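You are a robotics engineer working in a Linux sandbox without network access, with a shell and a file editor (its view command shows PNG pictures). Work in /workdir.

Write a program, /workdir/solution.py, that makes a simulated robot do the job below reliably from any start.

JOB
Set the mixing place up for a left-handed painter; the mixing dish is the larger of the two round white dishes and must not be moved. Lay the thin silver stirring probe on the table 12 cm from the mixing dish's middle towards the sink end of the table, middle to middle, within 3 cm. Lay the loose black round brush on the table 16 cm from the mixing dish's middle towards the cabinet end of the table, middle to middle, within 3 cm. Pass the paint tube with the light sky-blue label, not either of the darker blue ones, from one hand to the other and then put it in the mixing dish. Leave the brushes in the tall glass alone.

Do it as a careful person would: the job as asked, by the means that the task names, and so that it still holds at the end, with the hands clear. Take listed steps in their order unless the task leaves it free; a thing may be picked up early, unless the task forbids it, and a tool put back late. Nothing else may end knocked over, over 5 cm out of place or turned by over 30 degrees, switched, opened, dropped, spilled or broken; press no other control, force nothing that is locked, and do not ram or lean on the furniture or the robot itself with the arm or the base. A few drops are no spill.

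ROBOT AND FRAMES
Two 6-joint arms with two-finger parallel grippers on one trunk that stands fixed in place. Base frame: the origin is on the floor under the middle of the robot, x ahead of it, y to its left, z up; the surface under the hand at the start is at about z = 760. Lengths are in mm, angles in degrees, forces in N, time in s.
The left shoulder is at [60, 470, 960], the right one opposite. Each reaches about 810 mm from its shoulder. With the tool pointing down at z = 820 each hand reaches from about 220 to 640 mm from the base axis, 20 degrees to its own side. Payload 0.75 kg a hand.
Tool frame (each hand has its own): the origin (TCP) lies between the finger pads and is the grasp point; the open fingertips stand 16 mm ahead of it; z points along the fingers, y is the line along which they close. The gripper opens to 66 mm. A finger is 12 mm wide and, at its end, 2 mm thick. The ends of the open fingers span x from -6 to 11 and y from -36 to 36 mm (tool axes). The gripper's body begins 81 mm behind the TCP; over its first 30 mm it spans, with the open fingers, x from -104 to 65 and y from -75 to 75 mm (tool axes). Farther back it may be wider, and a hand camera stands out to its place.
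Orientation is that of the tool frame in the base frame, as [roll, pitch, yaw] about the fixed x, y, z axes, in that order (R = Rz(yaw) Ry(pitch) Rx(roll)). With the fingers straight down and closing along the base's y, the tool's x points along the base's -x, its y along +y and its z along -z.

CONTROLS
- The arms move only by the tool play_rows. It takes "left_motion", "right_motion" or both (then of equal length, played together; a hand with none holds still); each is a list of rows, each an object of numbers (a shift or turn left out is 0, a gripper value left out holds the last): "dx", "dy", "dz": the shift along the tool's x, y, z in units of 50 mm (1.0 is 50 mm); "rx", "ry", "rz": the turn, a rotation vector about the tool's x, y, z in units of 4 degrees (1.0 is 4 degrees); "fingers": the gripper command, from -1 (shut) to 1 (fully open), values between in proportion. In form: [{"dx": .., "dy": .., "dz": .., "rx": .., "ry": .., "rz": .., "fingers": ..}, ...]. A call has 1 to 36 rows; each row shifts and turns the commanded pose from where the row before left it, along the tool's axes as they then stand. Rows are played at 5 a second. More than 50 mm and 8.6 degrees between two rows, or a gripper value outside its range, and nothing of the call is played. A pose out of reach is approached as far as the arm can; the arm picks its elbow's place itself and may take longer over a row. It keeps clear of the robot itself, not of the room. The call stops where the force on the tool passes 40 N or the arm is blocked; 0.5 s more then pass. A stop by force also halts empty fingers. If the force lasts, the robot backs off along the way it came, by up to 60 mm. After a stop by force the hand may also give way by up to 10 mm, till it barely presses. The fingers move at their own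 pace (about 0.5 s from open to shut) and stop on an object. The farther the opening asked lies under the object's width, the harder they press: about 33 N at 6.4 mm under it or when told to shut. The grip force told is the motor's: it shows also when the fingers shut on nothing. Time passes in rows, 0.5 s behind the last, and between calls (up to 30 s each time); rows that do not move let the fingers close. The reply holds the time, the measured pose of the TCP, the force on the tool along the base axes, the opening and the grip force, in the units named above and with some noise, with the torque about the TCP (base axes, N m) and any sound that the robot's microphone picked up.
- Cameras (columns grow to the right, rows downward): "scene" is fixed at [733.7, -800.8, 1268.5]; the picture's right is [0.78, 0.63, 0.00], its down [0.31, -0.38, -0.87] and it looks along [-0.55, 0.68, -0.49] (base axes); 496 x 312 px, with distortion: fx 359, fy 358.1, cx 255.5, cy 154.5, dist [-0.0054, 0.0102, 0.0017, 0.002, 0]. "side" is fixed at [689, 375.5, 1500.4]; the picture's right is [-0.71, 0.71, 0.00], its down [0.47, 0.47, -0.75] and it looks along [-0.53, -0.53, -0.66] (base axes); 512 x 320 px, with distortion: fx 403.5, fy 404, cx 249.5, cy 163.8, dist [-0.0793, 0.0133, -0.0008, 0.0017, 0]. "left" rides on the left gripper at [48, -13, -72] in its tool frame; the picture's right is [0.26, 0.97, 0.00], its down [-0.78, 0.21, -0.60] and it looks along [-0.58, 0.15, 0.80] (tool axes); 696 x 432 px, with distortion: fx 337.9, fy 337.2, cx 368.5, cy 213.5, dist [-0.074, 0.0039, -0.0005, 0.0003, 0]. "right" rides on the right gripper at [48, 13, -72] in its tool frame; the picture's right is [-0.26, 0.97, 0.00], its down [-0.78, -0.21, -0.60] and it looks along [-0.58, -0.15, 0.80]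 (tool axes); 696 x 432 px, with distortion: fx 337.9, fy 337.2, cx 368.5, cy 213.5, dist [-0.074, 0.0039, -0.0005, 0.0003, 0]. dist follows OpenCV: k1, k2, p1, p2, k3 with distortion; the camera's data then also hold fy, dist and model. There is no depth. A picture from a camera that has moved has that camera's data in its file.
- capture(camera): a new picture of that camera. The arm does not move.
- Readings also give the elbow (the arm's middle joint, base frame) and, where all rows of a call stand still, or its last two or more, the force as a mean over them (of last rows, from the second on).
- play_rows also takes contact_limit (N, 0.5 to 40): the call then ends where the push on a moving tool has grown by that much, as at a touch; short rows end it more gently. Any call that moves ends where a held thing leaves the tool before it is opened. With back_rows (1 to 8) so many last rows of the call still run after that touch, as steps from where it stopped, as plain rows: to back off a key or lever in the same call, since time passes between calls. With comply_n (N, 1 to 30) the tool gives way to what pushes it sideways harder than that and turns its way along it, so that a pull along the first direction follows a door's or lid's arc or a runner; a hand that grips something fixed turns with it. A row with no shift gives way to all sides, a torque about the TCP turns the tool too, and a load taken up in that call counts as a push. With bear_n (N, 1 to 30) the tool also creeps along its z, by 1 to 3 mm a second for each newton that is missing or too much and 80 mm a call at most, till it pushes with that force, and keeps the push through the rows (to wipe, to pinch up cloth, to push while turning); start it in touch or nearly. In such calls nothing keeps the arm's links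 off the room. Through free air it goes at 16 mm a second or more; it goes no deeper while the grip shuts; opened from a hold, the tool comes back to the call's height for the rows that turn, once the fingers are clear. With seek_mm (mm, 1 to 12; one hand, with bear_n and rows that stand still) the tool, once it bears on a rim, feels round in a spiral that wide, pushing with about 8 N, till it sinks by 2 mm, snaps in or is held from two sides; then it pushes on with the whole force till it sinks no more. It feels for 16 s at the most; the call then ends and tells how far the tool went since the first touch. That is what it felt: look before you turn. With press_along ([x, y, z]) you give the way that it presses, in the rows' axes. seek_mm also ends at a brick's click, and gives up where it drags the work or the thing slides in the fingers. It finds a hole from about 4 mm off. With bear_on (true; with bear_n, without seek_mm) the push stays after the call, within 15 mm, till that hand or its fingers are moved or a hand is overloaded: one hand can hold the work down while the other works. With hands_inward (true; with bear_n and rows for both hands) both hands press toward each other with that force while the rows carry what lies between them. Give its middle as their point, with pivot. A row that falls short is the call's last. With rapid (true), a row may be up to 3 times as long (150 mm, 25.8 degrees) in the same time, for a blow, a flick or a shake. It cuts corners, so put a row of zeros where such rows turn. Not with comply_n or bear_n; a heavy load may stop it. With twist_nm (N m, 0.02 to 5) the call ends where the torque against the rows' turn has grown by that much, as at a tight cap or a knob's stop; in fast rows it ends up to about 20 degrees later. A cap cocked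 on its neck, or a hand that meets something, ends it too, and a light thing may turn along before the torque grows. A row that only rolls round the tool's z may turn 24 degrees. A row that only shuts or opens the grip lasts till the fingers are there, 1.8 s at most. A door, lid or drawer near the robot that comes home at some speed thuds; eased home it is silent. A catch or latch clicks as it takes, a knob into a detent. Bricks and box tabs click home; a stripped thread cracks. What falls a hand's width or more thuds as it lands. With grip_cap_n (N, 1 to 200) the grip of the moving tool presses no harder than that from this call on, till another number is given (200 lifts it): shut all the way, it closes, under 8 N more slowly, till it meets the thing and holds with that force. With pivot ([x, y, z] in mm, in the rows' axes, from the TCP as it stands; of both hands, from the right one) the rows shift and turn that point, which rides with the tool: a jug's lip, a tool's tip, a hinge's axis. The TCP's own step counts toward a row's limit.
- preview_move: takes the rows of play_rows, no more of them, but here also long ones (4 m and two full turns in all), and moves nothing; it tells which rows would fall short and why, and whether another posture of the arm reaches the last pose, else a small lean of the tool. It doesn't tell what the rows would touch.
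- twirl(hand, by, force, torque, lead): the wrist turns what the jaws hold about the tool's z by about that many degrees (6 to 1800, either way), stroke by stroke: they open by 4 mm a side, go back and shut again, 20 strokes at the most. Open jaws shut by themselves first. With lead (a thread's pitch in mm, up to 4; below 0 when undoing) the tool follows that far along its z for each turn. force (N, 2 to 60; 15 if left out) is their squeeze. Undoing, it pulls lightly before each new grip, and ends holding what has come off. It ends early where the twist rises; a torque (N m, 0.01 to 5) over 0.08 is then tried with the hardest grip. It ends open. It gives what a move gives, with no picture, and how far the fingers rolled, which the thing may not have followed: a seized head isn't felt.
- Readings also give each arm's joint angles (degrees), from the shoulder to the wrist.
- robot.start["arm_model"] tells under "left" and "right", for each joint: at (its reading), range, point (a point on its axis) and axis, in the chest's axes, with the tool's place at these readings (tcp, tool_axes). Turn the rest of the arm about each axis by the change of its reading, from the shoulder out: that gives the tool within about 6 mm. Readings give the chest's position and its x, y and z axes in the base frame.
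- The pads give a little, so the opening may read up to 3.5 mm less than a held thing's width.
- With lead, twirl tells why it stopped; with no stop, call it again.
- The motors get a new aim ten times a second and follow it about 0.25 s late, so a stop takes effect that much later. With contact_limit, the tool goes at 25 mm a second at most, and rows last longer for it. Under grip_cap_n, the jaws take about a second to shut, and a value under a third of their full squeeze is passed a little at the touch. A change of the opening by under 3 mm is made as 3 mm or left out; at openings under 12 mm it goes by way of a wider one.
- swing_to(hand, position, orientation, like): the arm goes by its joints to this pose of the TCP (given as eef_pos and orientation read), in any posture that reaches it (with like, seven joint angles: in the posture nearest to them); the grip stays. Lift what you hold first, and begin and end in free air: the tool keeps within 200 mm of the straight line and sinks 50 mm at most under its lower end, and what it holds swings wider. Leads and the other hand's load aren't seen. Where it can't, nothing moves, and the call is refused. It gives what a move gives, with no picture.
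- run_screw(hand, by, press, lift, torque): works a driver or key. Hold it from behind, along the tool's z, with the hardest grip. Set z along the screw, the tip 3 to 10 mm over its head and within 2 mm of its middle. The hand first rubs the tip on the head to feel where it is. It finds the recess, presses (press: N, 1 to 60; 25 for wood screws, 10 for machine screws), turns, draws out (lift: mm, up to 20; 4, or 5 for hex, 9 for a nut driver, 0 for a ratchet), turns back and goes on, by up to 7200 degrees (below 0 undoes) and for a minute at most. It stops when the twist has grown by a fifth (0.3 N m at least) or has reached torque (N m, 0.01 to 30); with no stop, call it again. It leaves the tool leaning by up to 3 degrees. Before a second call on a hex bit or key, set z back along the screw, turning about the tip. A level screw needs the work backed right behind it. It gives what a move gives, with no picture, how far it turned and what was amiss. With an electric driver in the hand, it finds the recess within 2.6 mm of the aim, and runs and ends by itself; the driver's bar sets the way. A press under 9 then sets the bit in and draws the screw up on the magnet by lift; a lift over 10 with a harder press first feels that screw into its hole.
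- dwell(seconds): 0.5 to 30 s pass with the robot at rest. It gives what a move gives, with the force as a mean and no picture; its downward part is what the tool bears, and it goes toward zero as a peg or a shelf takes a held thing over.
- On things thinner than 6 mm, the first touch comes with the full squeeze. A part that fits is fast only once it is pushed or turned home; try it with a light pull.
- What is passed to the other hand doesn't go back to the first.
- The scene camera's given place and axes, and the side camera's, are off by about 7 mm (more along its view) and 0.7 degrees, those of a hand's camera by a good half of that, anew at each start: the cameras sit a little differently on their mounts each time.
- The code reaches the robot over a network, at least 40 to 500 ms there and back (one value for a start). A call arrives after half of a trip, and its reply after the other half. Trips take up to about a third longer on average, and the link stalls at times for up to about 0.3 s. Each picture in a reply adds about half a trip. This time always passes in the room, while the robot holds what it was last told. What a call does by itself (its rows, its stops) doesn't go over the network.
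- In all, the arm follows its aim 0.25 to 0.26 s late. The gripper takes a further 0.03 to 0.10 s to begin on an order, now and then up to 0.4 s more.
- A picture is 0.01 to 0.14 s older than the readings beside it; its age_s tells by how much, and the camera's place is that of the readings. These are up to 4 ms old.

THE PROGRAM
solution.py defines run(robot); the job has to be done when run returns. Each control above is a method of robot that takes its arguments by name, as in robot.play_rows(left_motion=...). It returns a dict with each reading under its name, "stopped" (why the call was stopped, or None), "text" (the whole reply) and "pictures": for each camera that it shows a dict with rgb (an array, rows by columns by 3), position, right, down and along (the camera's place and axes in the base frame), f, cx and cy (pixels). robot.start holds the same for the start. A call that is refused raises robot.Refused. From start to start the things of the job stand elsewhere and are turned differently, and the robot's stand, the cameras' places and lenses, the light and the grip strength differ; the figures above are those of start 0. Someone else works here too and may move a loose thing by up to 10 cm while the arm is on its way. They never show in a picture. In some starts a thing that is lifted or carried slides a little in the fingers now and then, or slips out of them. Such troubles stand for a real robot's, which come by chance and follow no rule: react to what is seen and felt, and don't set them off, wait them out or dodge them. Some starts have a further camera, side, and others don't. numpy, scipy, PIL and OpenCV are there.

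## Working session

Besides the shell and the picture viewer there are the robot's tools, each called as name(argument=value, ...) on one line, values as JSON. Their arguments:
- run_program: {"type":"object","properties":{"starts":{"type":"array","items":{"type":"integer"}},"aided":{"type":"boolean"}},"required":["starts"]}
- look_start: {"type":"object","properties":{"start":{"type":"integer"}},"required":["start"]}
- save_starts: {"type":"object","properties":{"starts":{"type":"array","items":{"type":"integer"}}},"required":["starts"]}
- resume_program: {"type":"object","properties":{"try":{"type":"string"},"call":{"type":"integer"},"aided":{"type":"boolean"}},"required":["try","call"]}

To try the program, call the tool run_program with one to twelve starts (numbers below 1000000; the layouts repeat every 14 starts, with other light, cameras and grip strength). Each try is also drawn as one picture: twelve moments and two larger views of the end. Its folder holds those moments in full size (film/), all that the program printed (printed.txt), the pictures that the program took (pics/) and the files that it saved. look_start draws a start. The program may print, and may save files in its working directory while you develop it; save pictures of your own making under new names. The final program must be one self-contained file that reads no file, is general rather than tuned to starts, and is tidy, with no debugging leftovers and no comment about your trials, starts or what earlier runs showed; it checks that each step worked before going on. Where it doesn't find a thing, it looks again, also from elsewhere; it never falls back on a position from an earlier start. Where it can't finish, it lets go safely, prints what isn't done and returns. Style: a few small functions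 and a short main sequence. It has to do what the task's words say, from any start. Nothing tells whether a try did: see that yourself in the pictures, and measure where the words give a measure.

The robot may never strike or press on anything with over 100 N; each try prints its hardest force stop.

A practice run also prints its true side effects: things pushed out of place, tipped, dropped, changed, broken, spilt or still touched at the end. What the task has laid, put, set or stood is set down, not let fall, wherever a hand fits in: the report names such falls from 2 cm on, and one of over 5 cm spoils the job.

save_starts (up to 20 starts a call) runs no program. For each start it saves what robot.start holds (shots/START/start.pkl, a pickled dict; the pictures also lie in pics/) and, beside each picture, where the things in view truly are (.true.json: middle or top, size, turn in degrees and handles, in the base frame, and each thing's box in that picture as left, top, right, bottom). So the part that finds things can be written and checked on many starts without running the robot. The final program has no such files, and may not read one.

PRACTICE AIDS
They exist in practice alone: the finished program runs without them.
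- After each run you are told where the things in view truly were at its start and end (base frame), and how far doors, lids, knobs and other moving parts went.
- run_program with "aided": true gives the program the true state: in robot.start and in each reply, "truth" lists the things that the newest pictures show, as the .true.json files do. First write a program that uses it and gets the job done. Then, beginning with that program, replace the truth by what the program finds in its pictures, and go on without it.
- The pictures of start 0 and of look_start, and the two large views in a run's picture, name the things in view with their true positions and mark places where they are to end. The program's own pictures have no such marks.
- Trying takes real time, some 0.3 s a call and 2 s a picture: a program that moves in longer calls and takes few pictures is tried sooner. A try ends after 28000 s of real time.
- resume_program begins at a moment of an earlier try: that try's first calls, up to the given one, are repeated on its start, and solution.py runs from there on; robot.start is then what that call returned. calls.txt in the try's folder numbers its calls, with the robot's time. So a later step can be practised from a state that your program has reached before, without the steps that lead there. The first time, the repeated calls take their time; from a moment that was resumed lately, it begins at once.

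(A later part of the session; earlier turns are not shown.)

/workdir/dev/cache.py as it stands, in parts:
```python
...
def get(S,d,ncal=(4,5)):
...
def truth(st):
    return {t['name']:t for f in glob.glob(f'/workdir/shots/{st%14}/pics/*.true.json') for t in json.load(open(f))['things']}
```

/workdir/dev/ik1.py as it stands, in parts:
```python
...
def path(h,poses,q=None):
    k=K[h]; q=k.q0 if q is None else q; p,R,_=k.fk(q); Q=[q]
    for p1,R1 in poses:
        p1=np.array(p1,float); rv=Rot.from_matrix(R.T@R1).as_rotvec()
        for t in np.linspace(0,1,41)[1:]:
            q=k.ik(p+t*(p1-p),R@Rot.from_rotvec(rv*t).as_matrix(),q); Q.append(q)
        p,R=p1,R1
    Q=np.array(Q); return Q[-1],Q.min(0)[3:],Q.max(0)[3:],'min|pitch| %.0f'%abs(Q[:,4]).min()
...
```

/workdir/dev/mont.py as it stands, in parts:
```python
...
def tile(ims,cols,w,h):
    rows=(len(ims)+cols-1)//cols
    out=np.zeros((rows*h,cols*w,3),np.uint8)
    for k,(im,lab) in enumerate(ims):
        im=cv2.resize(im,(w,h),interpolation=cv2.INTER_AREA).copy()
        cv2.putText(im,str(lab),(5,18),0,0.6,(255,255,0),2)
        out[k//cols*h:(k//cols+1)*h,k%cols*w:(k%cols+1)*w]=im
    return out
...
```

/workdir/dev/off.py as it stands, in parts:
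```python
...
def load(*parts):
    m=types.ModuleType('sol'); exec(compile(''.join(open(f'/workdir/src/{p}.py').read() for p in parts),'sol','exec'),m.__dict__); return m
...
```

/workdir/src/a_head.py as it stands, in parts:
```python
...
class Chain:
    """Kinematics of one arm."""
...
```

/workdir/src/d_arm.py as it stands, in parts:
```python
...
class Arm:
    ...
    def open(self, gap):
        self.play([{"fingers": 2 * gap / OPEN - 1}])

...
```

```bash
cd /workdir && cat src/e_cell.py src/f_handle.py dev/main2.py dev/main1.py dev/hook.py
```

```text
# ---------------------------------------------------------------- looking

def gaze(arm, point, yaw, tilt, distance):
    """The pose from which the camera sees a point of the table between the open fingers."""
    axes, sight = attitude(yaw, tilt), np.array([-8.0, 0, TIP]) - arm.camera_place
    return np.r_[point, TABLE] - axes @ (arm.camera_place + sight * distance / np.linalg.norm(sight)), axes


class Cell:
    """The two arms, and what they have seen of the table."""

    SURVEY = {"left": [(300, 110, 960, 0, -15), (280, 0, 930, 0, -5), (290, 60, 960, -45, -10), (300, 160, 960, -60, -15)],
              "right": [(290, -90, 960, 45, -10), (310, -200, 1000, 0, -15), (320, -330, 1000, 0, -20),
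                        (320, -460, 1000, 0, -20), (320, -590, 1000, 0, -20)]}
    CORNER, SHAPE, STEP = np.array([100.0, -850.0]), (330, 640), 2.0

    def __init__(self, robot):
        self.atlas, readings = Atlas(), dict(robot.start)
        self.left, self.right = self.arms = [Arm(robot, name, self.atlas, readings) for name in ("left", "right")]
        self.places, self.ground = {}, np.zeros((*self.SHAPE, 5), np.float32)

    def other(self, arm):
        return self.right if arm is self.left else self.left

    def nearer(self, point):
        return self.left if point[1] > 0 else self.right

    def see(self, arm):
        view = arm.snap()
        self.atlas.add(view)
        return view

    def stand_by(self, arm):
        """Take an arm out of the other's way, to where it has the dish in view."""
        dish = self.places[DISH].middle if DISH in self.places else np.array([380.0, 0.0])
        distance = 105 + max(290 - arm.side * dish[1], 260) / 0.77
        arm.rise(80)
        arm.move(*gaze(arm, dish, -90 * arm.side, 18, min(distance, 620)), within=40)

    def survey(self, shift=(0, 0, 0)):
        """Look over the whole work place with both hands."""
        views = []
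        for arm in self.arms:
            if arm.load:
                continue
            if self.other(arm).pose()[0][1] * arm.side > -250:
                self.stand_by(self.other(arm))
            arm.rise(80)
            own = []
            for *position, yaw, tilt in self.SURVEY[arm.name]:
                arm.move(np.add(position, shift), attitude(yaw, tilt), within=35)
                own.append(arm.snap())
            if arm.fingers is None and not calibrate_fingers(arm, own):
                arm.mount = np.zeros(3)
            log("mount", arm.name, arm.mount)  # DBG
            for view in own:
                self.atlas.add(view)
            views += own
        for thing in (DISH, PROBE, BRUSH, TUBE):
            place = thing.find(views, *WORKPLACE)
            log("survey", thing.name, place and (place.middle, round(place.angle)), [round(float(f.misfit), 2) for f in thing.fits if f.seen > .8])  # DBG
            if place:
                self.places[thing] = place
        self.remember(views)

    def look(self, arm, point, yaw):
        """A picture of a point of the table from close above, along a heading if the arm can do that."""
        outward = bearing(point - arm.chain.shoulder[:2])
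        poses = [gaze(arm, point, *way, 270) for way in product((yaw, outward), (-20, -8, 5))]
        poses += [gaze(arm, point, outward, tilt, distance) for tilt, distance in ((15, 300), (25, 360), (30, 450))]
        pose = next((pose for pose in poses if pose[0][0] > 190 and arm.chain.stretch(*pose) < 580), poses[-1])
        arm.rise(80)
        arm.move(*pose)
        return self.see(arm)

    def locate(self, arm, thing):
        """Find a thing anew: where it was, then round about, then anywhere."""
        last, views = self.places.get(thing), []
        if last:
            self.stand_by(self.other(arm))
            outward = bearing(last.middle - arm.chain.shoulder[:2])
            yaw = outward if thing is DISH else outward + wrap(2 * (last.angle - outward)) / 2
            for shift in ((0, 0), (0, 90), (0, -90), (-90, 0), (90, 0)):
                views.append(self.look(arm, np.clip(last.middle + shift, *WORKPLACE), yaw))
                place, misfit, seen = thing.fit(views, last)
                log("locate", thing.name, place.middle, place.angle, misfit, seen)  # DBG
                if misfit > thing.tolerance / 2 or seen < 0.85:
                    place = thing.find(views, last.middle - 150, last.middle + 150)
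                    log("  find", place and (place.middle, round(place.angle)), [(round(float(f.misfit), 2), round(float(f.seen), 2)) for f in thing.fits])  # DBG
                if place:
                    self.places[thing] = place
                    self.remember(views)
                    return place
            del self.places[thing]
        for shift in ((0, 0, 0), (30, -50, -30)):
            self.survey(shift)
            if thing in self.places:
                return self.places[thing]
        raise Trouble(f"the {thing.name} is not to be seen")

    def check_dish(self, arm):
        """Let an arm that stands by see whether the dish is still in its place, and where else."""
        last = self.places[DISH]
        for _ in range(2):
            self.stand_by(arm)
            views = [self.see(arm)]
            place, misfit, seen = DISH.fit(views, self.places[DISH])
            log("dish", arm.name, place.middle, misfit, seen)  # DBG
            if misfit < DISH.tolerance and seen > 0.6:
                self.places[DISH] = place
                return np.linalg.norm(place.middle - last.middle) < 8
            self.places[DISH] = DISH.find(views, last.middle - 150, last.middle + 150, share=0.4) or last
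        return False

    # ------------------------------------------------------------ free space

    def cells(self, points):
        return np.clip(np.round((points - self.CORNER) / self.STEP).astype(int), 0, np.subtract(self.SHAPE, 1))

    def footprint(self, thing):
        mask = np.zeros(self.SHAPE, np.uint8)
        cv2.fillPoly(mask, [self.cells(thing.border(self.places[thing]))[:, ::-1].astype(np.int32)], 1)
        return mask > 0

    def remember(self, views):
        """Note what lies on the table apart from the things of the job."""
        fresh = mosaic(views, self.CORNER, self.SHAPE, self.STEP, TABLE + 4)
        known = self.ground.any(axis=2)
        steep = np.zeros(self.SHAPE, bool)
        for view in views:
            place, _ = view.camera()
            steep |= np.linalg.norm(plane(self.CORNER, self.SHAPE, self.STEP, TABLE) - place, axis=2) < 1.4 * (place[2] - TABLE)
        update = fresh.any(axis=2) & (steep | ~known)
        for thing in self.places:
            fresh[grow(self.footprint(thing), int(4 + (thing.z - TABLE) / 2.5))] = np.eye(5)[MAT]
        self.ground[update] = fresh[update]

    def room(self, without, free_kinds):
        """A function that gives the least distance from points of the table to anything but one thing."""
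        taken = smooth(self.ground[..., free_kinds].sum(axis=2), 1) < 0.4
        for thing in self.places:
            if thing is not without:
                taken |= grow(self.footprint(thing), 3 * (thing is DISH))
        distance = self.STEP * (cv2.distanceTransform((~taken).astype(np.uint8), cv2.DIST_L2, 3)
                                - cv2.distanceTransform(taken.astype(np.uint8), cv2.DIST_L2, 3))
        return lambda points: distance[tuple(self.cells(points).T)].min()


# ---------------------------------------------------------------- picking up and laying down

Grip = namedtuple("Grip", "thing offset flip tilt")     # where along the thing; the hand's heading to it and its tilt
Plan = namedtuple("Plan", "cost arm grip place lean")

REACH = 585.0
CARRY = 42.0                                            # height of the fingertips while a thing is carried


@lru_cache(maxsize=None)
def gripping(grip, lean):
    """The hand's pose on a thing that lies at the origin along x, with the fingertips on the table."""
    axes = turn([lean, 0, 0]) @ attitude(grip.flip, grip.tilt)
    height = grip.thing.z - TABLE
    depth = (height - 6 * abs(np.sin(np.radians(grip.tilt))) - 0.1 * abs(lean)) / np.cos(np.radians(grip.tilt))
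    return np.array([grip.offset, 0, height]) + depth * axes[:, 2] - axes @ FINGERTIP, axes


def hand_pose(grip, place, lean=0):
    (position, axes), (cos, sin) = gripping(grip, lean), heading(place.angle)
    rot = np.array([[cos, -sin, 0], [sin, cos, 0], [0, 0, 1]])
    return np.r_[place.middle, TABLE] + rot @ position, rot @ axes


def finger_prints(grip, place, opening):
    return spread(place, [(grip.offset + along, side * across) for along, side, across in
                          product((-10, 0, 10), (-1, 1), (grip.thing.half_width + 2, opening / 2 + 2, opening / 2 + 8))])


def awkwardness(arm, grip, place, lean=0):
    """A cost for stretching the arm and twisting its wrist; infinite out of reach."""
    position, axes = hand_pose(grip, place, lean)
    stretch = arm.chain.stretch(position + CARRY * UP, axes)
    twist = abs(wrap(place.angle + grip.flip - bearing(position - arm.chain.shoulder)))
    if stretch > REACH or twist > 160:
        return np.inf
    return max(0, stretch - 550) / 8 + max(0, twist - 80) / 12 + abs(lean) / 2


def pick_plans(arm, thing, place, room):
    """Ways for an arm to grip a thing, the best first."""
    plans = []
    for (rank, offset), flip, tilt in product(enumerate(thing.grips), (0, 180), (0, -12, 12, -24, 24, 35)):
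        grip = Grip(thing, offset, flip, tilt)
        cost = awkwardness(arm, grip, place)
        if cost < np.inf:
            cramp = max(0, 8 - room(finger_prints(grip, place, thing.opening)))
            plans.append(Plan(cost + rank / 2 + abs(tilt) / 3 + 1.5 * cramp, arm, grip, place, 0))
    return sorted(plans, key=lambda plan: plan.cost)


def lay_plan(arm, grip, places, room):
    """The best of several (cost, place) to lay a gripped thing on, or None."""
    plans = []
    for cost, place in places:
        strain, lean = min((awkwardness(arm, grip, place, lean), lean) for lean in (0, -7, 7, -14, 14))
        if strain < np.inf:
            cramp = max(0, 10 - room(finger_prints(grip, place, 2 * grip.thing.half_width + 14)))
            plans.append(Plan(cost + strain + cramp, arm, grip, place, lean))
    return min(plans, key=lambda plan: plan.cost, default=None)


def free_places(thing, spots, room):
    """Of (cost, middle) those with room for the thing, as (cost, place), the best first."""
    places = []
    for (cost, middle), angle in product(spots, range(-180, 180, 15)):
        place = Place(middle, angle)
        clear = room(thing.border(place))
        if clear > 4:
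            places.append((cost + max(0, 22 - clear) / 2 + min(abs(angle), 40 + abs(wrap(2 * angle)) / 2) / 10, place))
    return sorted(places, key=lambda entry: entry[0])


def goal_places(thing, goal, room):
    spots = [(0, goal)] + [(radius / 1.5, goal + radius * heading(angle)) for radius in (9, 16) for angle in range(0, 360, 45)]
    return free_places(thing, spots, room)[:120]


def relay_plan(cell, arm, grip, goal):
    """A place to lay a thing on, from which the other arm can take it to its goal."""
    thing, taker = grip.thing, cell.other(arm)
    room = cell.room(thing, [MAT])
    spots = [np.array(spot, float) for spot in product(range(270, 480, 20), range(-140, 141, 20))]
    far = lambda spot: sum(max(0, np.linalg.norm(spot - each.chain.shoulder[:2]) - 545) for each in cell.arms) / 4
    plans = []
    for entry in free_places(thing, [(far(spot), spot) for spot in spots], room):
        plan = lay_plan(arm, grip, [entry], room)
        taking = plan and pick_plans(taker, thing, plan.place, room)
        if taking:
            plans.append(plan._replace(cost=plan.cost + taking[0].cost))
        if len(plans) > 40:
            break
    return min(plans, key=lambda plan: plan.cost, default=None)


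def holds(arm, thing):
    return thing.half_width * 0.6 < arm.gap() < 2 * thing.half_width + 5


def pick(cell, plan):
    """Grip a thing, after a last look from just above it, and lift it."""
    arm, grip, thing = plan.arm, plan.grip, plan.grip.thing
    log("pick", arm.name, thing.name, grip[1:], plan.cost)  # DBG
    position, axes = hand_pose(grip, plan.place)
    arm.move(position + 80 * UP, axes)
    arm.move(position + 45 * UP, axes, within=8)
    place, misfit, seen = thing.fit([cell.see(arm)], plan.place)
    log("close", place.middle - plan.place.middle, place.angle - plan.place.angle, misfit, seen)  # DBG
    drift, ahead = place.middle - plan.place.middle, heading(place.angle)
    if misfit > thing.tolerance + 0.1 or seen < 0.3 or np.linalg.norm(drift) > 15:
        raise Trouble(f"the {thing.name} is no longer where it was")
    position, axes = hand_pose(grip, Place(place.middle - (drift @ ahead) * ahead, place.angle))
    arm.open(thing.opening)
    if not arm.approach(position + (2 if thing is TUBE else -1.5) * UP, axes, near=5.5):
        raise Trouble(f"something is in the way of the fingers at the {thing.name}")
    arm.open(0)
    log("gap", arm.gap(), arm.read("finger_force"))  # DBG
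    if not holds(arm, thing):
        raise Trouble(f"the fingers missed the {thing.name}")
    arm.load = grip
    arm.rise(CARRY)
    log("gap", arm.gap(), arm.read("finger_force"))  # DBG
    if not holds(arm, thing):
        raise Trouble(f"the {thing.name} slipped out")


def carry(cell, plan):
    """Bring the load to just above its place."""
    position, axes = hand_pose(plan.grip, plan.place, plan.lean)
    log("carry", plan.arm.name, plan.place.middle, plan.place.angle, plan.lean, plan.cost)  # DBG
    plan.arm.rise(CARRY)
    plan.arm.move(position + (CARRY + 3) * UP, axes, within=10, step=35)


def set_down(cell, plan):
    arm, thing = plan.arm, plan.grip.thing
    position, axes = hand_pose(plan.grip, plan.place, plan.lean)
    if not arm.approach(position + 2 * UP, axes, near=8):
        arm.rise(CARRY)
        raise Trouble(f"something lies where the {thing.name} should go")
    arm.open(arm.gap() + 12)
    arm.load, cell.places[thing] = None, plan.place
    arm.rise(CARRY)
    arm.open(OPEN)


def recover(cell):
    """After a mishap: open empty hands and lift them."""
    for arm in cell.arms:
        if arm.load and not holds(arm, arm.load.thing):
            position, axes = arm.pose()
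            cell.places[arm.load.thing] = cell.places[arm.load.thing]._replace(middle=np.clip(position[:2], *WORKPLACE))
            arm.load = None
        if not arm.load and arm.gap() < OPEN - 3:
            arm.open(min(arm.gap() + 12, OPEN))
            arm.rise(CARRY)
            arm.open(OPEN)


def move_rod(cell, rod, shift):
    """Pick a rod up and lay it at its goal, or else where the other arm can take it there."""
    goal = cell.places[DISH].middle + shift
    room, finger_room = cell.room(rod, [MAT]), cell.room(rod, [MAT, WOOD])
    goals = goal_places(rod, goal, room)
    plans = sorted((plan for arm in cell.arms for plan in pick_plans(arm, rod, cell.places[rod], finger_room)),
                   key=lambda plan: plan.cost)
    if not plans:
        raise Trouble(f"the {rod.name} is out of reach")
    direct = [plan for plan in plans[:25] if lay_plan(plan.arm, plan.grip, goals[::3], room)]
    plan = (direct or plans)[0]
    cell.stand_by(cell.other(plan.arm))
    pick(cell, plan)
    arm, grip = plan.arm, plan.grip
    for _ in range(3):
        goal, room = cell.places[DISH].middle + shift, cell.room(rod, [MAT])
        plan = lay_plan(arm, grip, goal_places(rod, goal, room), room) or relay_plan(cell, arm, grip, goal)
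        carry(cell, plan)
        if cell.check_dish(cell.other(arm)):
            break
    set_down(cell, plan)
    cell.locate(arm, rod)


def lay_rod(cell, rod, shift):
    """Bring a rod to its place beside the dish."""
    for attempt in range(7):
        try:
            if attempt == 0 or rod not in cell.places or stale:
                cell.locate(cell.nearer(cell.places[rod].middle) if rod in cell.places else cell.right, rod)
            stale = False
            miss = cell.places[rod].middle - cell.places[DISH].middle - shift
            log("== lay", rod.name, attempt, miss)  # DBG
            if np.linalg.norm(miss) < 20:
                return True
            move_rod(cell, rod, shift)
        except Trouble as trouble:
            print(f"{trouble}; trying again")
            stale = True
            recover(cell)
    return False


def held_frame(arm):
    position, axes = arm.pose()
    local, local_axes = gripping(arm.load, 0)
    frame = axes @ local_axes.T
    return position - frame @ (local - (arm.load.thing.z - TABLE) * UP), frame

def on_frame(grip, middle, frame):
    local, local_axes = gripping(grip, 0)
    return middle + frame @ (local - (grip.thing.z - TABLE) * UP), frame @ local_axes

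def run(robot):
    cell = Cell(robot)
    cell.survey()
    R, L = cell.right, cell.left
    place = cell.locate(R, TUBE)
    plans = pick_plans(R, TUBE, place, cell.room(TUBE, [MAT, WOOD]))
    log([(p.grip[1:], round(p.cost, 1)) for p in plans[:6]])
    plan = plans[0]
    pick(cell, plan)
    R.snap()
    R.rise(130)
    grip = plan.grip
    free = -np.sign(grip.offset)
    take = Grip(TUBE, TUBE.grips[0] if free > 0 else TUBE.grips[1], 180 if free > 0 else 0, 30)
    up, top = turn([-12, 0, 0]) @ UP, turn([-12, 0, 0]) @ np.array([0, -1.0, 0])
    frame = np.column_stack([free * up, np.cross(top, free * up), top])
    middle = np.array([350.0, 0, 930])
    pose = on_frame(grip, middle, frame)
    log('right', pose[0], R.chain.inverse(*pose), 'left', L.chain.inverse(*on_frame(take, middle, frame @ turn([180, 0, 0]))))
    R.move(*pose, within=4)
    R.snap()
    middle, frame = held_frame(R)
    position, axes = on_frame(take, middle, frame @ turn([180, 0, 0]))
    position = position + 3 * axes[:, 2]
    L.move(position - 130 * axes[:, 2], axes)
    cell.see(L)
    L.move(position - 60 * axes[:, 2], axes, within=4)
    cell.see(L)
    log(robot.preview_move(left_motion=L.rows(position, axes, 10))['text'][:300])
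    L.approach(position, axes, 3, -axes[:, 2])
    cell.see(L); R.snap(); robot.capture(camera='scene')
    L.open(0); log('gaps', L.gap(), R.gap(), L.read('ft_force'), R.read('ft_force'))
    L.snap()
    R.open(OPEN); log('gaps', L.gap(), R.gap())
    R.load, L.load = None, take
    p, a = R.pose(); R.move(p - 80 * a[:, 2], a, within=15, step=20)
    R.snap()
    cell.stand_by(R)
    dish = cell.places[DISH].middle
    outward = bearing(dish - L.chain.shoulder[:2])
    goal = Place(dish, outward - take.flip)
    position, axes = hand_pose(take, goal)
    L.move(position + 120 * UP, axes); cell.see(L)
    cell.check_dish(R)
    position, axes = hand_pose(take, Place(cell.places[DISH].middle, goal.angle))
    L.move(position + 60 * UP, axes, within=5); cell.see(L)
    L.approach(position + 17 * UP, axes, 8); cell.see(L); cell.see(R)
    L.open(L.gap() + 12)
    L.load = None
    L.rise(80); L.open(OPEN); cell.see(L)
    cell.look(L, dish, outward)
    cell.stand_by(L)
def run(robot):
    cell = Cell(robot)
    cell.survey()
    lay_rod(cell, PROBE, 120 * SINKWARD)
    lay_rod(cell, BRUSH, -160 * SINKWARD)
    for arm in cell.arms: cell.stand_by(arm)
    cell.check_dish(cell.left); cell.check_dish(cell.right)


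# ---- dev hook
import pickle as _pickle, time as _time, traceback as _tb
np.set_printoptions(precision=1, suppress=True, linewidth=200)
class _Spy:
    def __init__(s, robot): s.r = robot; s.start = robot.start; s.Refused = robot.Refused; s.log = [robot.start]; s.last = robot.start; s.calls = []
    def capture(s, **k):
        c = s.r.capture(**k); c['last'] = {a: b for a, b in s.last.items() if a != 'pictures'}; s.log.append(c); return c
    def __getattr__(s, n):
        def f(**k):
            r = getattr(s.r, n)(**k)
            if 'left_eef_pos' in r: s.last = r
            s.calls.append((n, k, {a: b for a, b in r.items() if a != 'pictures'}, len(s.log)))
            return r
        return f
_run = run
def run(robot):
    spy = _Spy(robot); t = _time.process_time()
    try: _run(spy)
    except Exception: print(_tb.format_exc())
    print('cpu', round(_time.process_time() - t), 'pics', len(spy.log) - 1, 'calls', len(spy.calls), 't', spy.last['t'])
    _pickle.dump(spy.log, open('log.pkl', 'wb')); _pickle.dump(spy.calls, open('calls.pkl', 'wb'))
```

```bash
cd /workdir && cat dev/off.py dev/cache.py dev/mont.py dev/calls.py; ls runs/009_start28 runs/009_start28/pics; cat runs/009_start28/printed.txt | cut -c1-220
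```

```text
import sys, pickle, time, types
import numpy as np
np.set_printoptions(precision=1,suppress=True,linewidth=200)
def load(*parts):
    m=types.ModuleType('sol'); exec(compile(''.join(open(f'/workdir/src/{p}.py').read() for p in parts),'sol','exec'),m.__dict__); return m
class FakeArm:
    def __init__(s,S,start,h):
        s.name=h; s.side=1 if h=='left' else -1; s.chain=S.Chain(start['arm_model'][h],np.array(start['chest position'])); s.mount=np.zeros(3)
    def setup(s,S,start):
        s.last=start; p=start['pictures'][s.name]; pos,ax=s.read_pose(); s.camera_place=(p['position']-pos)@ax; s.camera_axes=ax.T@S.camera_axes(p); return s
    def joints(s): return np.array(s.last[s.name+'_joint angles'])[s.chain.JOINTS]
    def gap(s): return s.last[s.name+'_finger_gap']
    def read_pose(s):
        from scipy.spatial.transform import Rotation
        return np.array(s.last[s.name+'_eef_pos']),Rotation.from_euler('xyz',s.last[s.name+'_orientation'],degrees=True).as_matrix()
def views_of(S,L):
    arms={h:FakeArm(S,L[0],h).setup(S,L[0]) for h in('left','right')}; V=[]
    for r in L[1:]:
        for h,p in r['pictures'].items():
            if h in arms:
                arms[h].last=r['last']; v=S.View(arms[h],p); v.last=r['last']; V.append(v)
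    return arms,V
if __name__=='__main__':
    S=load('a_head','b_view')
    for st in sys.argv[1:]:
        L=pickle.load(open(f'runs/005_start{st}/log.pkl','rb')); arms,V=views_of(S,L)
        for a in arms.values(): S.calibrate_fingers(a,[v for v in V if v.arm is a][:4]); print(st,a.name,a.mount)
        A=S.Atlas(); t=time.time(); P=[]
        for v in V: P.append(A.error(v.arm,v.joints)); A.add(v); v.first=v.error.copy()
        print('time',time.time()-t)
        ms=[np.median(abs(A.landing(V[a],V[a].camera(),r[0])[0]-A.landing(V[b],V[b].camera(),r[1])[0])) for (a,b),r in A.links.items()]
        print('links',len(ms),np.percentile(ms,[50,90,100]).round(2).tolist(),[sum(len(r[0]) for p,r in A.links.items() if k in p) for k in range(len(V))])
        for k,v in enumerate(V):
            n=sum(len(r[0]) for p,r in A.links.items() if k in p)
            if st==sys.argv[1]: print(v.arm.name[0],v.tcp.round(),n,'err',v.error,'innov',v.first-P[k])
        pickle.dump([(v.arm.name,v.joints,v.jacobian,v.error,v.tcp,v.tool,v.last,sum(len(r[0]) for p,r in A.links.items() if k in p)) for k,v in enumerate(V)],open(f'runs/005_start{st}/err.pkl','wb'))
import sys; sys.path.insert(0,'/workdir/dev')
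from off import *
import os, json, glob
def get(S,d,ncal=(4,5)):
    L=pickle.load(open(f'{d}/log.pkl','rb')); arms,V=views_of(S,L)
    f=f'{d}/fit2.pkl'
    if not os.path.exists(f):
        for a,n in zip(arms.values(),ncal): S.calibrate_fingers(a,[v for v in V if v.arm is a][:n])
        A=S.Atlas()
        for v in V: A.add(v)
        pickle.dump(([v.error for v in V],{h:(a.mount,a.fingers) for h,a in arms.items()}),open(f,'wb'))
    E,M=pickle.load(open(f,'rb'))
    for v,e in zip(V,E): v.error=e
    for h,a in arms.items(): a.mount,a.fingers=M[h]
    return L,V
def truth(st):
    return {t['name']:t for f in glob.glob(f'/workdir/shots/{st%14}/pics/*.true.json') for t in json.load(open(f))['things']}
import pickle, cv2, numpy as np, sys
def tile(ims,cols,w,h):
    rows=(len(ims)+cols-1)//cols
    out=np.zeros((rows*h,cols*w,3),np.uint8)
    for k,(im,lab) in enumerate(ims):
        im=cv2.resize(im,(w,h),interpolation=cv2.INTER_AREA).copy()
        cv2.putText(im,str(lab),(5,18),0,0.6,(255,255,0),2)
        out[k//cols*h:(k//cols+1)*h,k%cols*w:(k%cols+1)*w]=im
    return out
if __name__=='__main__':
    for cam in ['scene','left','right']:
        ims=[(pickle.load(open(f'shots/{i}/start.pkl','rb'))['pictures'][cam]['rgb'],i) for i in range(16)]
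        cv2.imwrite(f'view/m_{cam}.png',tile(ims,4,496,312)[...,::-1])
import pickle,sys,numpy as np
np.set_printoptions(precision=1,suppress=True,linewidth=200)
C=pickle.load(open(sys.argv[1]+'/calls.pkl','rb'))
lo,hi=(int(a) for a in sys.argv[2:4]) if len(sys.argv)>2 else (0,999)
for i,(n,k,r,p) in enumerate(C):
    if not lo<=i<hi: continue
    h='left' if 'left_motion' in k else 'right'
    if n!='play_rows': print(i,n,r['text'][:150]); continue
    rows=k[h+'_motion']; d=np.sum([[x.get(a,0)*50 for a in('dx','dy','dz')] for x in rows],0)
    print(i,f"t{r['t']:.0f} p{p}",h[0],len(rows),d,rows[0].get('fingers','') and round(rows[0]['fingers'],2),'G' if 'contact_limit' in k else '',np.array(r[h+'_eef_pos']),'F',np.array(r[h+'_ft_force']),'q',np.array(r[h+'_joint angles'])[[1,3,5]],r[h+'_finger_gap'],'STOP' if r['stopped'] else '')
runs/009_start28:
calls.pkl
calls.txt
film
film.png
log.pkl
pics
printed.txt
solution.py

runs/009_start28/pics:
000_left.json
000_left.png
000_right.json
000_right.png
000_scene.json
000_scene.png
000_side.json
000_side.png
002_left.json
002_left.png
004_left.json
004_left.png
006_left.json
006_left.png
009_left.json
009_left.png
013_right.json
013_right.png
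015_right.json
015_right.png
018_right.json
018_right.png
020_right.json
020_right.png
022_right.json
022_right.png
026_right.json
026_right.png
030_right.json
030_right.png
039_right.json
039_right.png
044_right.json
044_right.png
047_left.json
047_left.png
050_left.json
050_left.png
056_left.json
056_left.png
057_right.json
057_right.png
058_scene.json
058_scene.png
060_left.json
060_left.png
063_right.json
063_right.png
068_left.json
068_left.png
069_right.json
069_right.png
072_left.json
072_left.png
077_left.json
077_left.png
078_right.json
078_right.png
084_left.json
084_left.png
087_left.json
087_left.png
mount left [-6.  -3.3  4.4]
mount right [-0.5 -0.8 -1.6]
survey mixing dish (array([319.4, -40.5]), 180) [0.1, 0.1, 0.88, 0.88]
survey stirring probe (array([ 358.1, -155.4]), -1) [0.15, 0.28, 0.33, 0.16, 0.44, 0.44]
survey round brush (array([ 322. , -483.9]), -1) [0.17, 0.52, 0.9, 1.08, 0.83]
survey sky-blue tube (array([ 474.6, -304.5]), -12) [0.22, 0.67, 1.04, 0.89, 1.05]
locate sky-blue tube [ 473.3 -304.3] -12.79 0.12 1.0
[((16, 0, 0), 0.0), ((-18, 0, 0), 0.5), ((16, 0, -12), 4.0), ((16, 0, 12), 4.0), ((-18, 0, -12), 4.5), ((-18, 0, 12), 4.5)]
pick right sky-blue tube (16, 0, 0) 0.0
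close [ 2.5 -0.6] -0.57 0.15 0.72
   approach right [-0.6  0.   0.4] [0.9 0.4 8.8]
   eased [-0.6 -0.1  0.4] [-2.2  0.8  6.2]
gap 18.4 33.1
gap 18.4 32.6
right [350.  -11.9 912.6] [ 42.2  30.5 110.8 117.8  55.1  34.4] left [ 42.5  23.1 109.6 106.6  47.1  47.7]
every row is in reach
   approach left [ 1.  -2.5  0. ] [-8.8 10.1  3.8]
   eased [ 1.1 -2.7  0.1] [-8.2  9.7  3.6]
gaps 23.1 18.4 [-8.   6.3  3.5] [ 0.  -2.4  3.1]
gaps 22.4 66.0
dish right [318.8 -42.3] 0.07 1.0
   approach left [-1.9  0.4 -1.6] [ 0.2 -3.4  5.6]
   eased [-2.1  1.1 -2.9] [-0.8  0.5  5.5]
cpu 20 pics 27 calls 47 t 100.5
```

View /workdir/runs/009_start28/film.png

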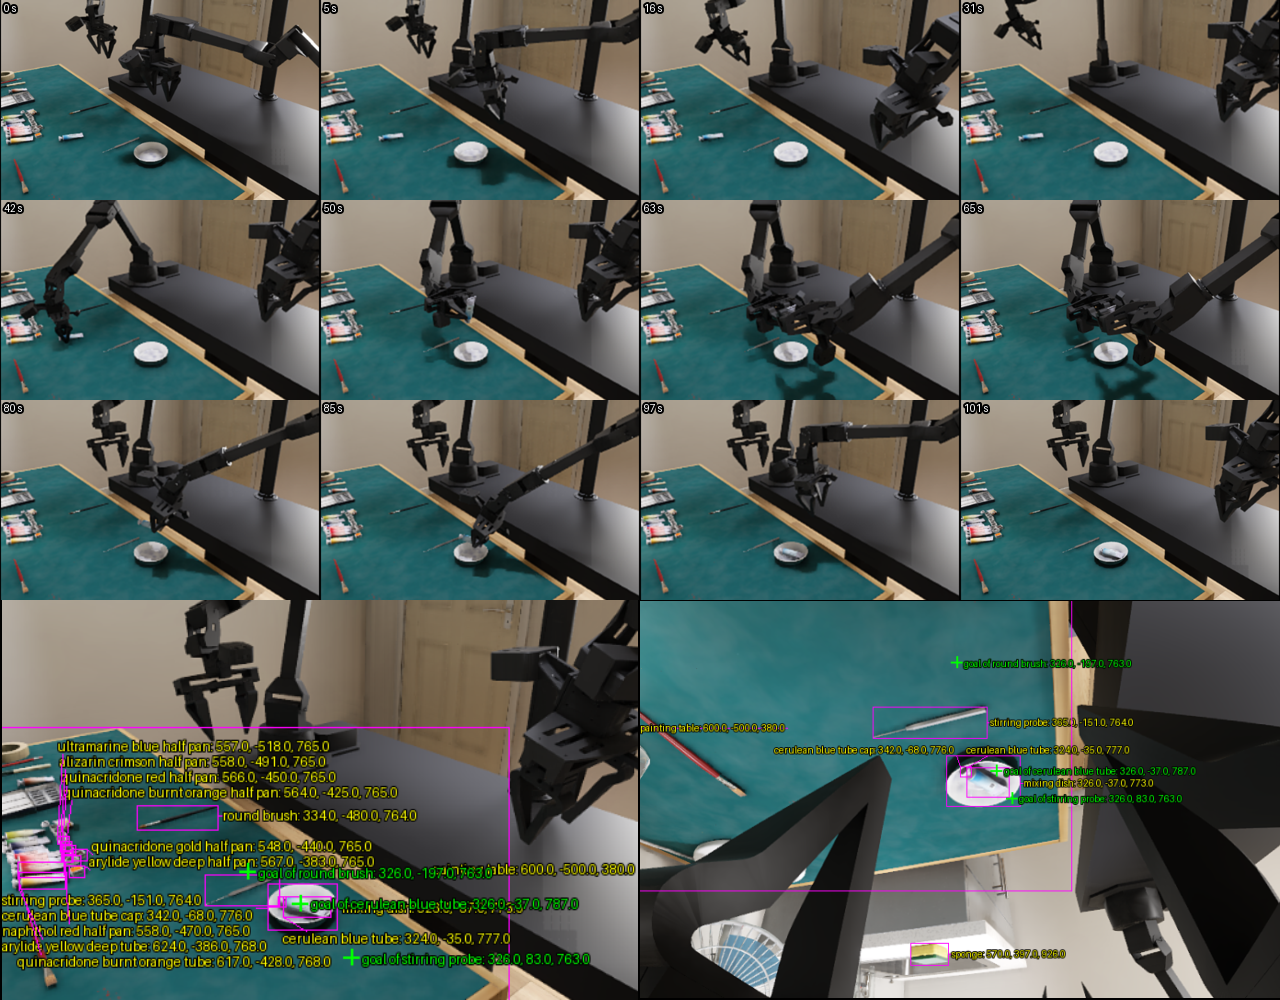

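```bash
cd /workdir && cat > dev/sheet.py <<'E'
import sys; sys.path.insert(0,'/workdir/dev')
from mont import *
import os
d=sys.argv[1]; names=sys.argv[2:]
ims=[(cv2.imread(f'{d}/pics/{n}.png'),n) for n in names]
cv2.imwrite('view/sheet.png',tile(ims,3,522,324))
E
python dev/sheet.py runs/009_start28 039_right 044_right 047_left 050_left 056_left 057_right 060_left 063_right 068_left 072_left 077_left 078_right 084_left 087_left 069_right
```

```text
(no output)
```

View /workdir/view/sheet.png

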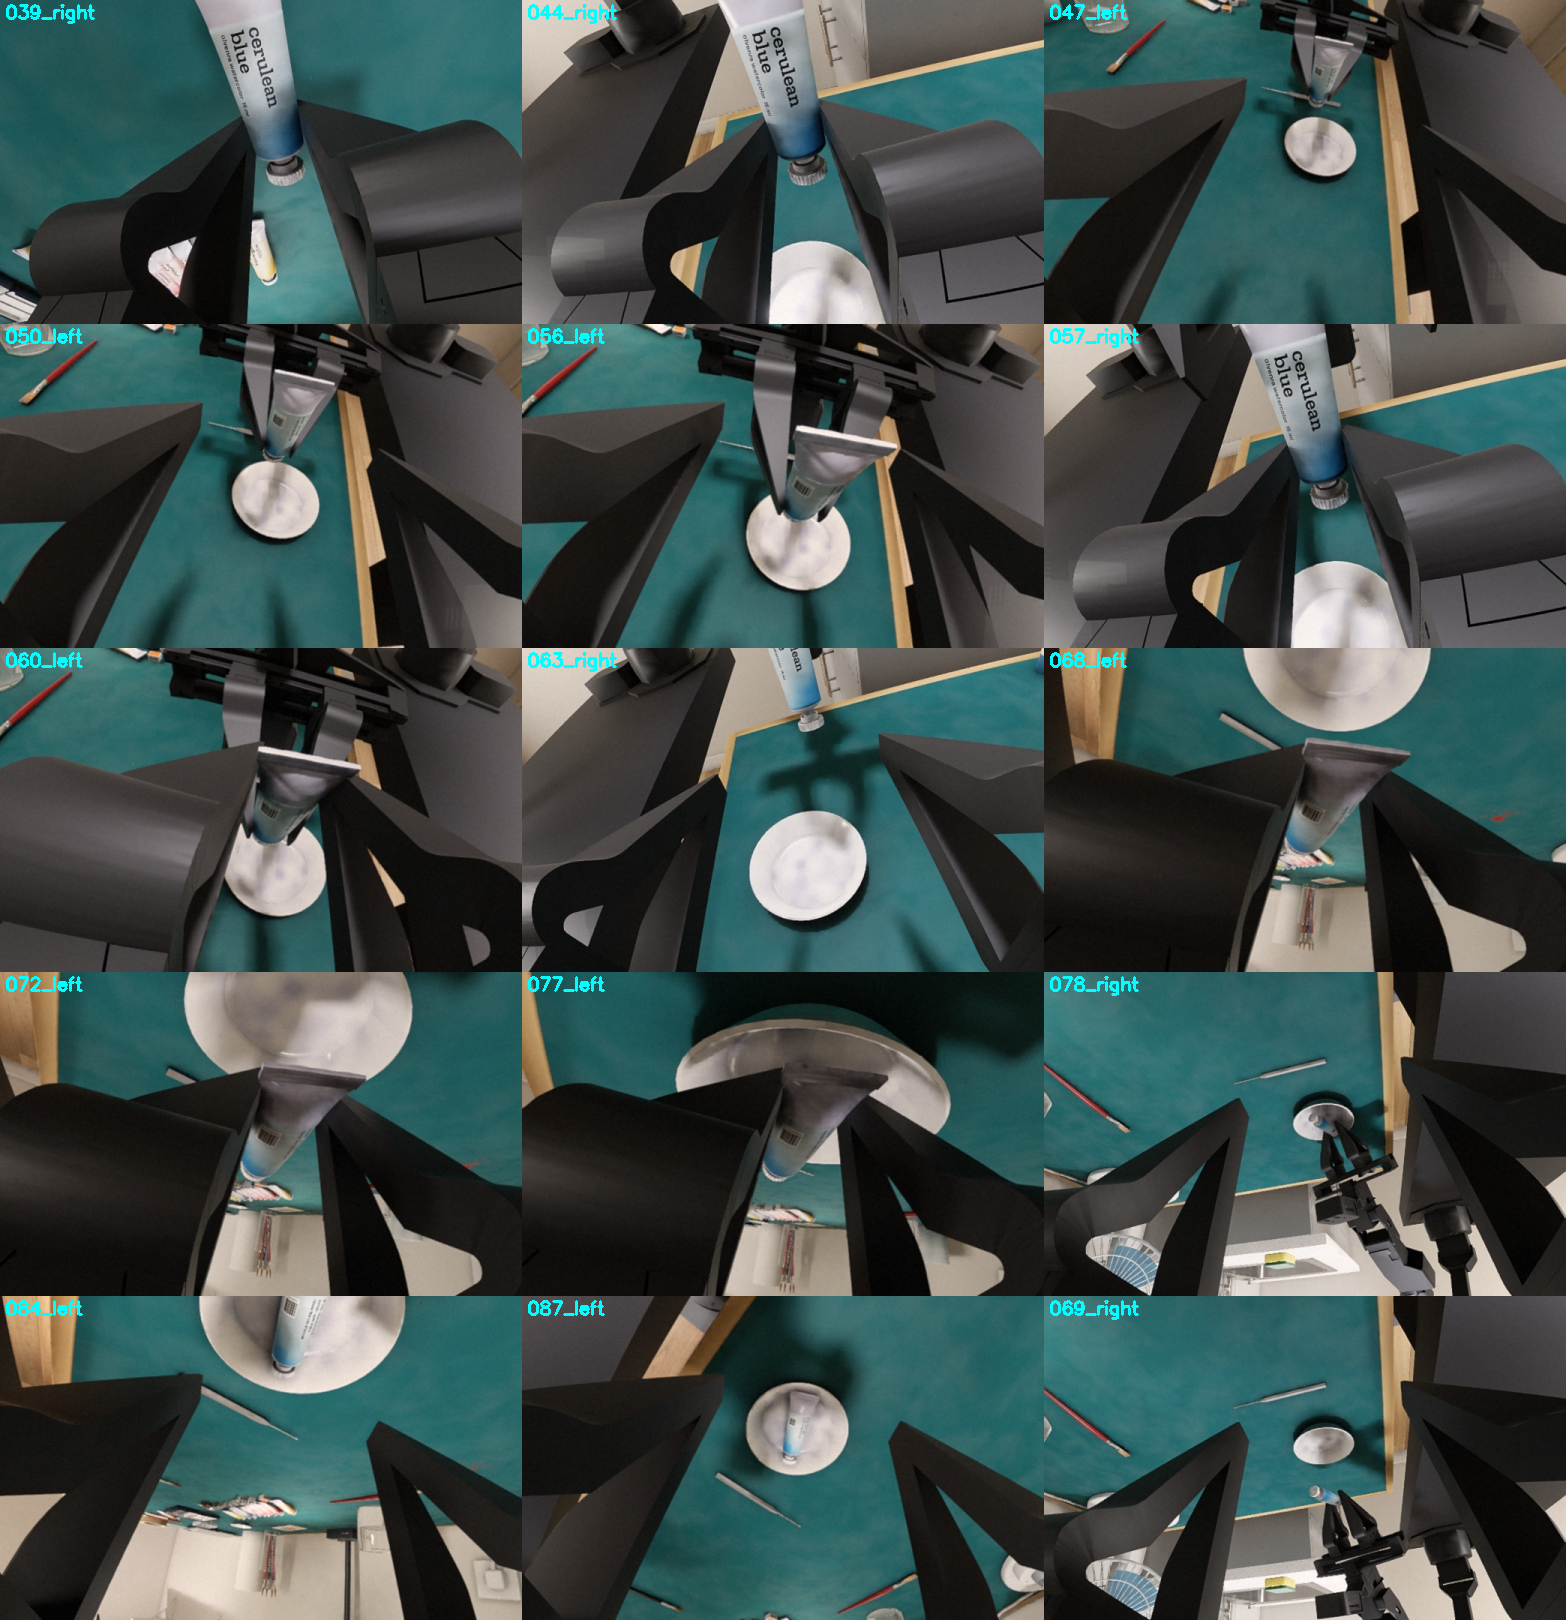

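```bash
cd /workdir && python - <<'E'
import sys; sys.path.insert(0,'dev')
from cache import *
S=load('a_head')
for st in range(14):
    T=truth(st)
    if st==0:
        for n,t in T.items():
            if 'pan' not in n and 'tube' not in n: print(n,{k:v for k,v in t.items() if k not in('name','box')})
    g=lambda n:np.round(T[n].get('middle',T[n].get('top'))) if n in T else None
    print(st,'dish',g('mixing dish'),'table',g('painting table'),T['painting table'].get('turn'),'sponge',g('sponge'),'tube',g('cerulean blue tube'),T['cerulean blue tube'].get('turn'))
st=pickle.load(open('shots/0/start.pkl','rb'))
c=S.Chain(st['arm_model']['left'],np.array(st['chest position'])); print(c.hand_length,c.limits,c.shoulder)
E
```

```text
stirring probe {'centre': [365.0, -151.0, 764.0], 'size': [140.0, 6.0, 7.0], 'yaw': 0.0, 'tilt': 0, 'foot_top_z': [760.0, 767.0]}
painting table {'centre': [600.0, -500.0, 380.0], 'size': [1500.0, 800.0, 760.0], 'yaw': -90.0, 'tilt': 0, 'foot_top_z': [0.0, 760.0]}
round brush {'centre': [334.0, -480.0, 764.0], 'size': [182.0, 8.0, 8.0], 'yaw': 0.0, 'tilt': 1, 'foot_top_z': [758.0, 770.0]}
mixing dish {'centre': [326.0, -37.0, 773.0], 'size': [104.0, 101.0, 25.0], 'yaw': -90.0, 'tilt': 0, 'foot_top_z': [760.0, 785.0]}AttributeError: 'NoneType' object has no attribute 'rint'

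The above exception was the direct cause of the following exception:

Traceback (most recent call last):
  File "<stdin>", line 10, in <module>
  File "<stdin>", line 9, in <lambda>
TypeError: loop of ufunc does not support argument 0 of type NoneType which has no callable rint method
```

View /workdir/runs/009_start28/pics/058_scene.png

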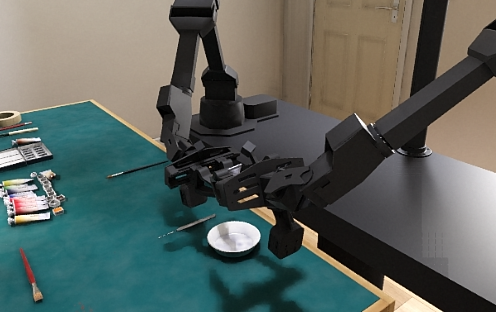

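```bash
cd /workdir && python - <<'E'
import sys; sys.path.insert(0,'dev')
from cache import *
S=load('a_head')
names=set()
for st in range(14):
    T=truth(st); names|=set(T)
    g=lambda n:np.round(T[n]['centre']) if n in T else None
    print(st,'dish',g('mixing dish'),'table',g('painting table'),T['painting table'].get('yaw'),'tube',g('cerulean blue tube'),T['cerulean blue tube'].get('yaw'),'probe',g('stirring probe'),T['stirring probe']['yaw'],'brush',g('round brush'),T['round brush']['yaw'])
print([n for n in names if 'pan' not in n and 'tube' not in n])
st=pickle.load(open('shots/0/start.pkl','rb'))
c=S.Chain(st['arm_model']['left'],np.array(st['chest position'])); print(c.hand_length,c.limits.tolist(),c.shoulder)
E
python dev/calls.py runs/009_start28 24 47
```

```text
0 dish [326. -37. 773.] table [ 600. -500.  380.] -90.0 tube [ 479. -298.  768.] -102.0 probe [ 365. -151.  764.] 0.0 brush [ 334. -480.  764.] 0.0
1 dish [429. -56. 773.] table [ 600. -450.  380.] -90.0 tube [ 406. -281.  768.] 106.0 probe [ 423. -211.  764.] 0.0 brush [ 431. -389.  764.] 0.0
2 dish [321.   8. 773.] table [ 600. -500.  380.] -90.0 tube [ 390. -284.  768.] -30.0 probe [ 506. -148.  764.] 0.0 brush [ 384. -376.  764.] 0.0
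3 dish [416. -44. 773.] table [ 650. -550.  380.] -90.0 tube [ 401. -543.  768.] -156.0 probe [ 468. -179.  764.] 0.0 brush [ 425. -472.  764.] 0.0
4 dish [476.  36. 773.] table [ 600. -500.  380.] -90.0 tube [ 375. -444.  768.] 176.0 probe [ 411. -276.  764.] 0.0 brush [ 372. -516.  764.] 0.0
5 dish [411. -99. 773.] table [ 650. -550.  380.] -90.0 tube [ 455. -318.  768.] -12.0 probe [ 464. -267.  763.] 1.0 brush [ 450. -429.  764.] 0.0
6 dish [365.  30. 773.] table [ 600. -500.  380.] -90.0 tube [ 450. -258.  768.] -112.0 probe [ 379. -201.  764.] 0.0 brush [ 363. -330.  764.] 0.0
7 dish [464. -80. 773.] table [ 650. -550.  380.] -90.0 tube [ 259. -382.  768.] 79.0 probe [ 475. -252.  764.] 0.0 brush [ 355. -450.  764.] 0.0
8 dish [374.  24. 773.] table [ 600. -500.  380.] -90.0 tube [ 325. -292.  768.] -155.0 probe [ 464. -165.  764.] 0.0 brush [ 455. -315.  764.] 0.0
9 dish [371. -80. 773.] table [ 600. -500.  380.] -90.0 tube [ 228. -363.  768.] 123.0 probe [ 471. -238.  764.] 0.0 brush [ 423. -471.  764.] 0.0
10 dish [315.  18. 773.] table [ 600. -500.  380.] -90.0 tube [ 228. -332.  768.] 47.0 probe [ 335. -187.  764.] 0.0 brush [ 335. -280.  764.] 0.0
11 dish [435.  69. 773.] table [ 600. -400.  380.] -90.0 tube [ 249. -298.  768.] 35.0 probe [ 443. -167.  764.] 0.0 brush [ 350. -217.  764.] 0.0
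12 dish [418.  53. 773.] table [ 600. -450.  380.] -90.0 tube [ 287. -193.  768.] 157.0 probe [ 422. -149.  764.] 0.0 brush [ 315. -251.  764.] 0.0
13 dish [468.  -2. 773.] table [ 650. -500.  380.] -90.0 tube [ 484. -254.  768.] -14.0 probe [ 397. -260.  764.] 0.0 brush [ 330. -523.  764.] 0.0
['flat brush', 'mister button', 'mixing dish', 'painting table', 'sponge', 'mister pump head', 'stirring probe', 'round brush']
199.81666597158502 [[-175.0, 175.0], [-104.0, 70.0], [2.0, 178.0], [-175.0, 175.0], [-105.0, 126.0], [-175.0, 175.0]] [ 60.1 469.9 960. ]
24 t57 p14 l 25 [-106.7  -32.5  141.4]   [355.2 140.6 994.7] F [1.8 0.6 5.9] q [  7.4 122.6  59.6] 66.0 
25 t58 p15 l 2 [-9.5  0.4 73.9]   [351.5  77.1 959. ] F [-8.4  7.   2.7] q [ 16.5 117.7  53.1] 66.0 
26 t59 p15 l 1 [ 4.8 -3.2  2.4]   [355.3  71.4 962.5] F [-9.1  8.4  3. ] q [ 16.9 116.3  52.8] 66.0 
27 preview_move every row is in reach
28 t61 p16 l 3 [ 0.1  0.7 30.3]   [355.4  43.2 953.4] F [-8.9  8.6  3.5] q [ 20.5 112.5  50.3] 66.0 
29 t63 p16 l 6 [ 0.4  0.9 28.7]  G [355.2  13.4 944.9] F [-8.8 10.1  3.8] q [ 24.3 108.   47.7] 66.0 
30 t64 p16 l 1 [0. 0. 0.]   [355.3  13.2 945. ] F [-8.2  9.7  3.6] q [ 24.3 107.9  47.7] 66.0 
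31 t66 p19 l 1 [0 0 0] -1.0  [353.8  11.6 944.8] F [-8.   6.3  3.5] q [ 24.4 107.8  47.8] 23.1 
32 t68 p20 r 1 [0 0 0] 1.0  [360.8 -14.4 899.3] F [-1.6 -0.9  4.8] q [ 31.1 111.3  51.5] 66.0 
33 t69 p20 r 4 [ -1.7   4.8 -79.1]   [359.4 -89.9 905. ] F [10.   8.  -9.6] q [ 24.4 122.3  57.5] 66.0 
34 t75 p21 r 25 [ 108.5  -36.4 -200.2]   [ 287.1 -306.   991.9] F [12.7  3.2  4. ] q [-20.9 127.2  64.4] 66.0 
35 t80 p21 l 21 [14.3  5.8 55.4]   [317.2 -19.9 881.5] F [  8.2 -14.6  -0.4] q [27.9 90.  33.6] 20.1 
36 t83 p23 l 1 [16.3 -6.  36.2]   [316.7 -28.  867.1] F [ 1.  -2.2  4.9] q [29.2 92.3 26.4] 20.1 
37 t84 p23 l 1 [16.8 -2.  19.2]   [313.9 -25.1 842. ] F [-1.1  3.3  2.6] q [31.7 92.7 25.3] 20.1 
38 t86 p24 l 2 [ 7.7 -1.2 13. ]   [311.9 -25.9 825.5] F [ 1.9 -1.4  5.9] q [33.5 93.2 23.2] 20.1 
39 t87 p24 l 6 [13.3  0.7 23.1]  G [311.  -25.1 797.3] F [ 0.2 -3.4  5.6] q [36.6 93.8 19.5] 20.1 
40 t88 p24 l 1 [-0.2  0.  -0.3]   [310.8 -24.4 796. ] F [-0.8  0.5  5.5] q [36.8 93.8 19.5] 20.1 
41 t92 p26 l 1 [0 0 0] -0.03  [311.7 -24.  795.4] F [ 2.2 -2.6  0.4] q [36.8 93.9 19.4] 32.0 
42 t93 p26 l 3 [-33.6   1.9 -58.6]   [309.2 -18.6 838.6] F [-0.6  0.5 -9.1] q [31.6 92.7 28.2] 32.0 
43 t94 p26 l 2 [-16.7   0.7 -18.7]   [312.4 -24.4 862.9] F [ 3.5 -4.3 -7. ] q [29.6 91.5 29.5] 32.0 
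44 t95 p26 l 1 [0 0 0] 1.0  [312.4 -25.2 864.4] F [ 6.2 -8.9 -6.7] q [29.4 91.5 29.3] 66.0 
45 t97 p27 l 5 [ 36.4 -14.7 -73.5]   [276.5  17.8 945.8] F [-8.3 18.6 -3.3] q [34.7 60.7 89.5] 66.0 
46 t100 p28 l 7 [ 265.7   58.7 -122.1]   [ 268.9  299.9 1041. ] F [ 9.4 -5.9  3. ] q [-22.7 118.1  77.2] 66.0 
```

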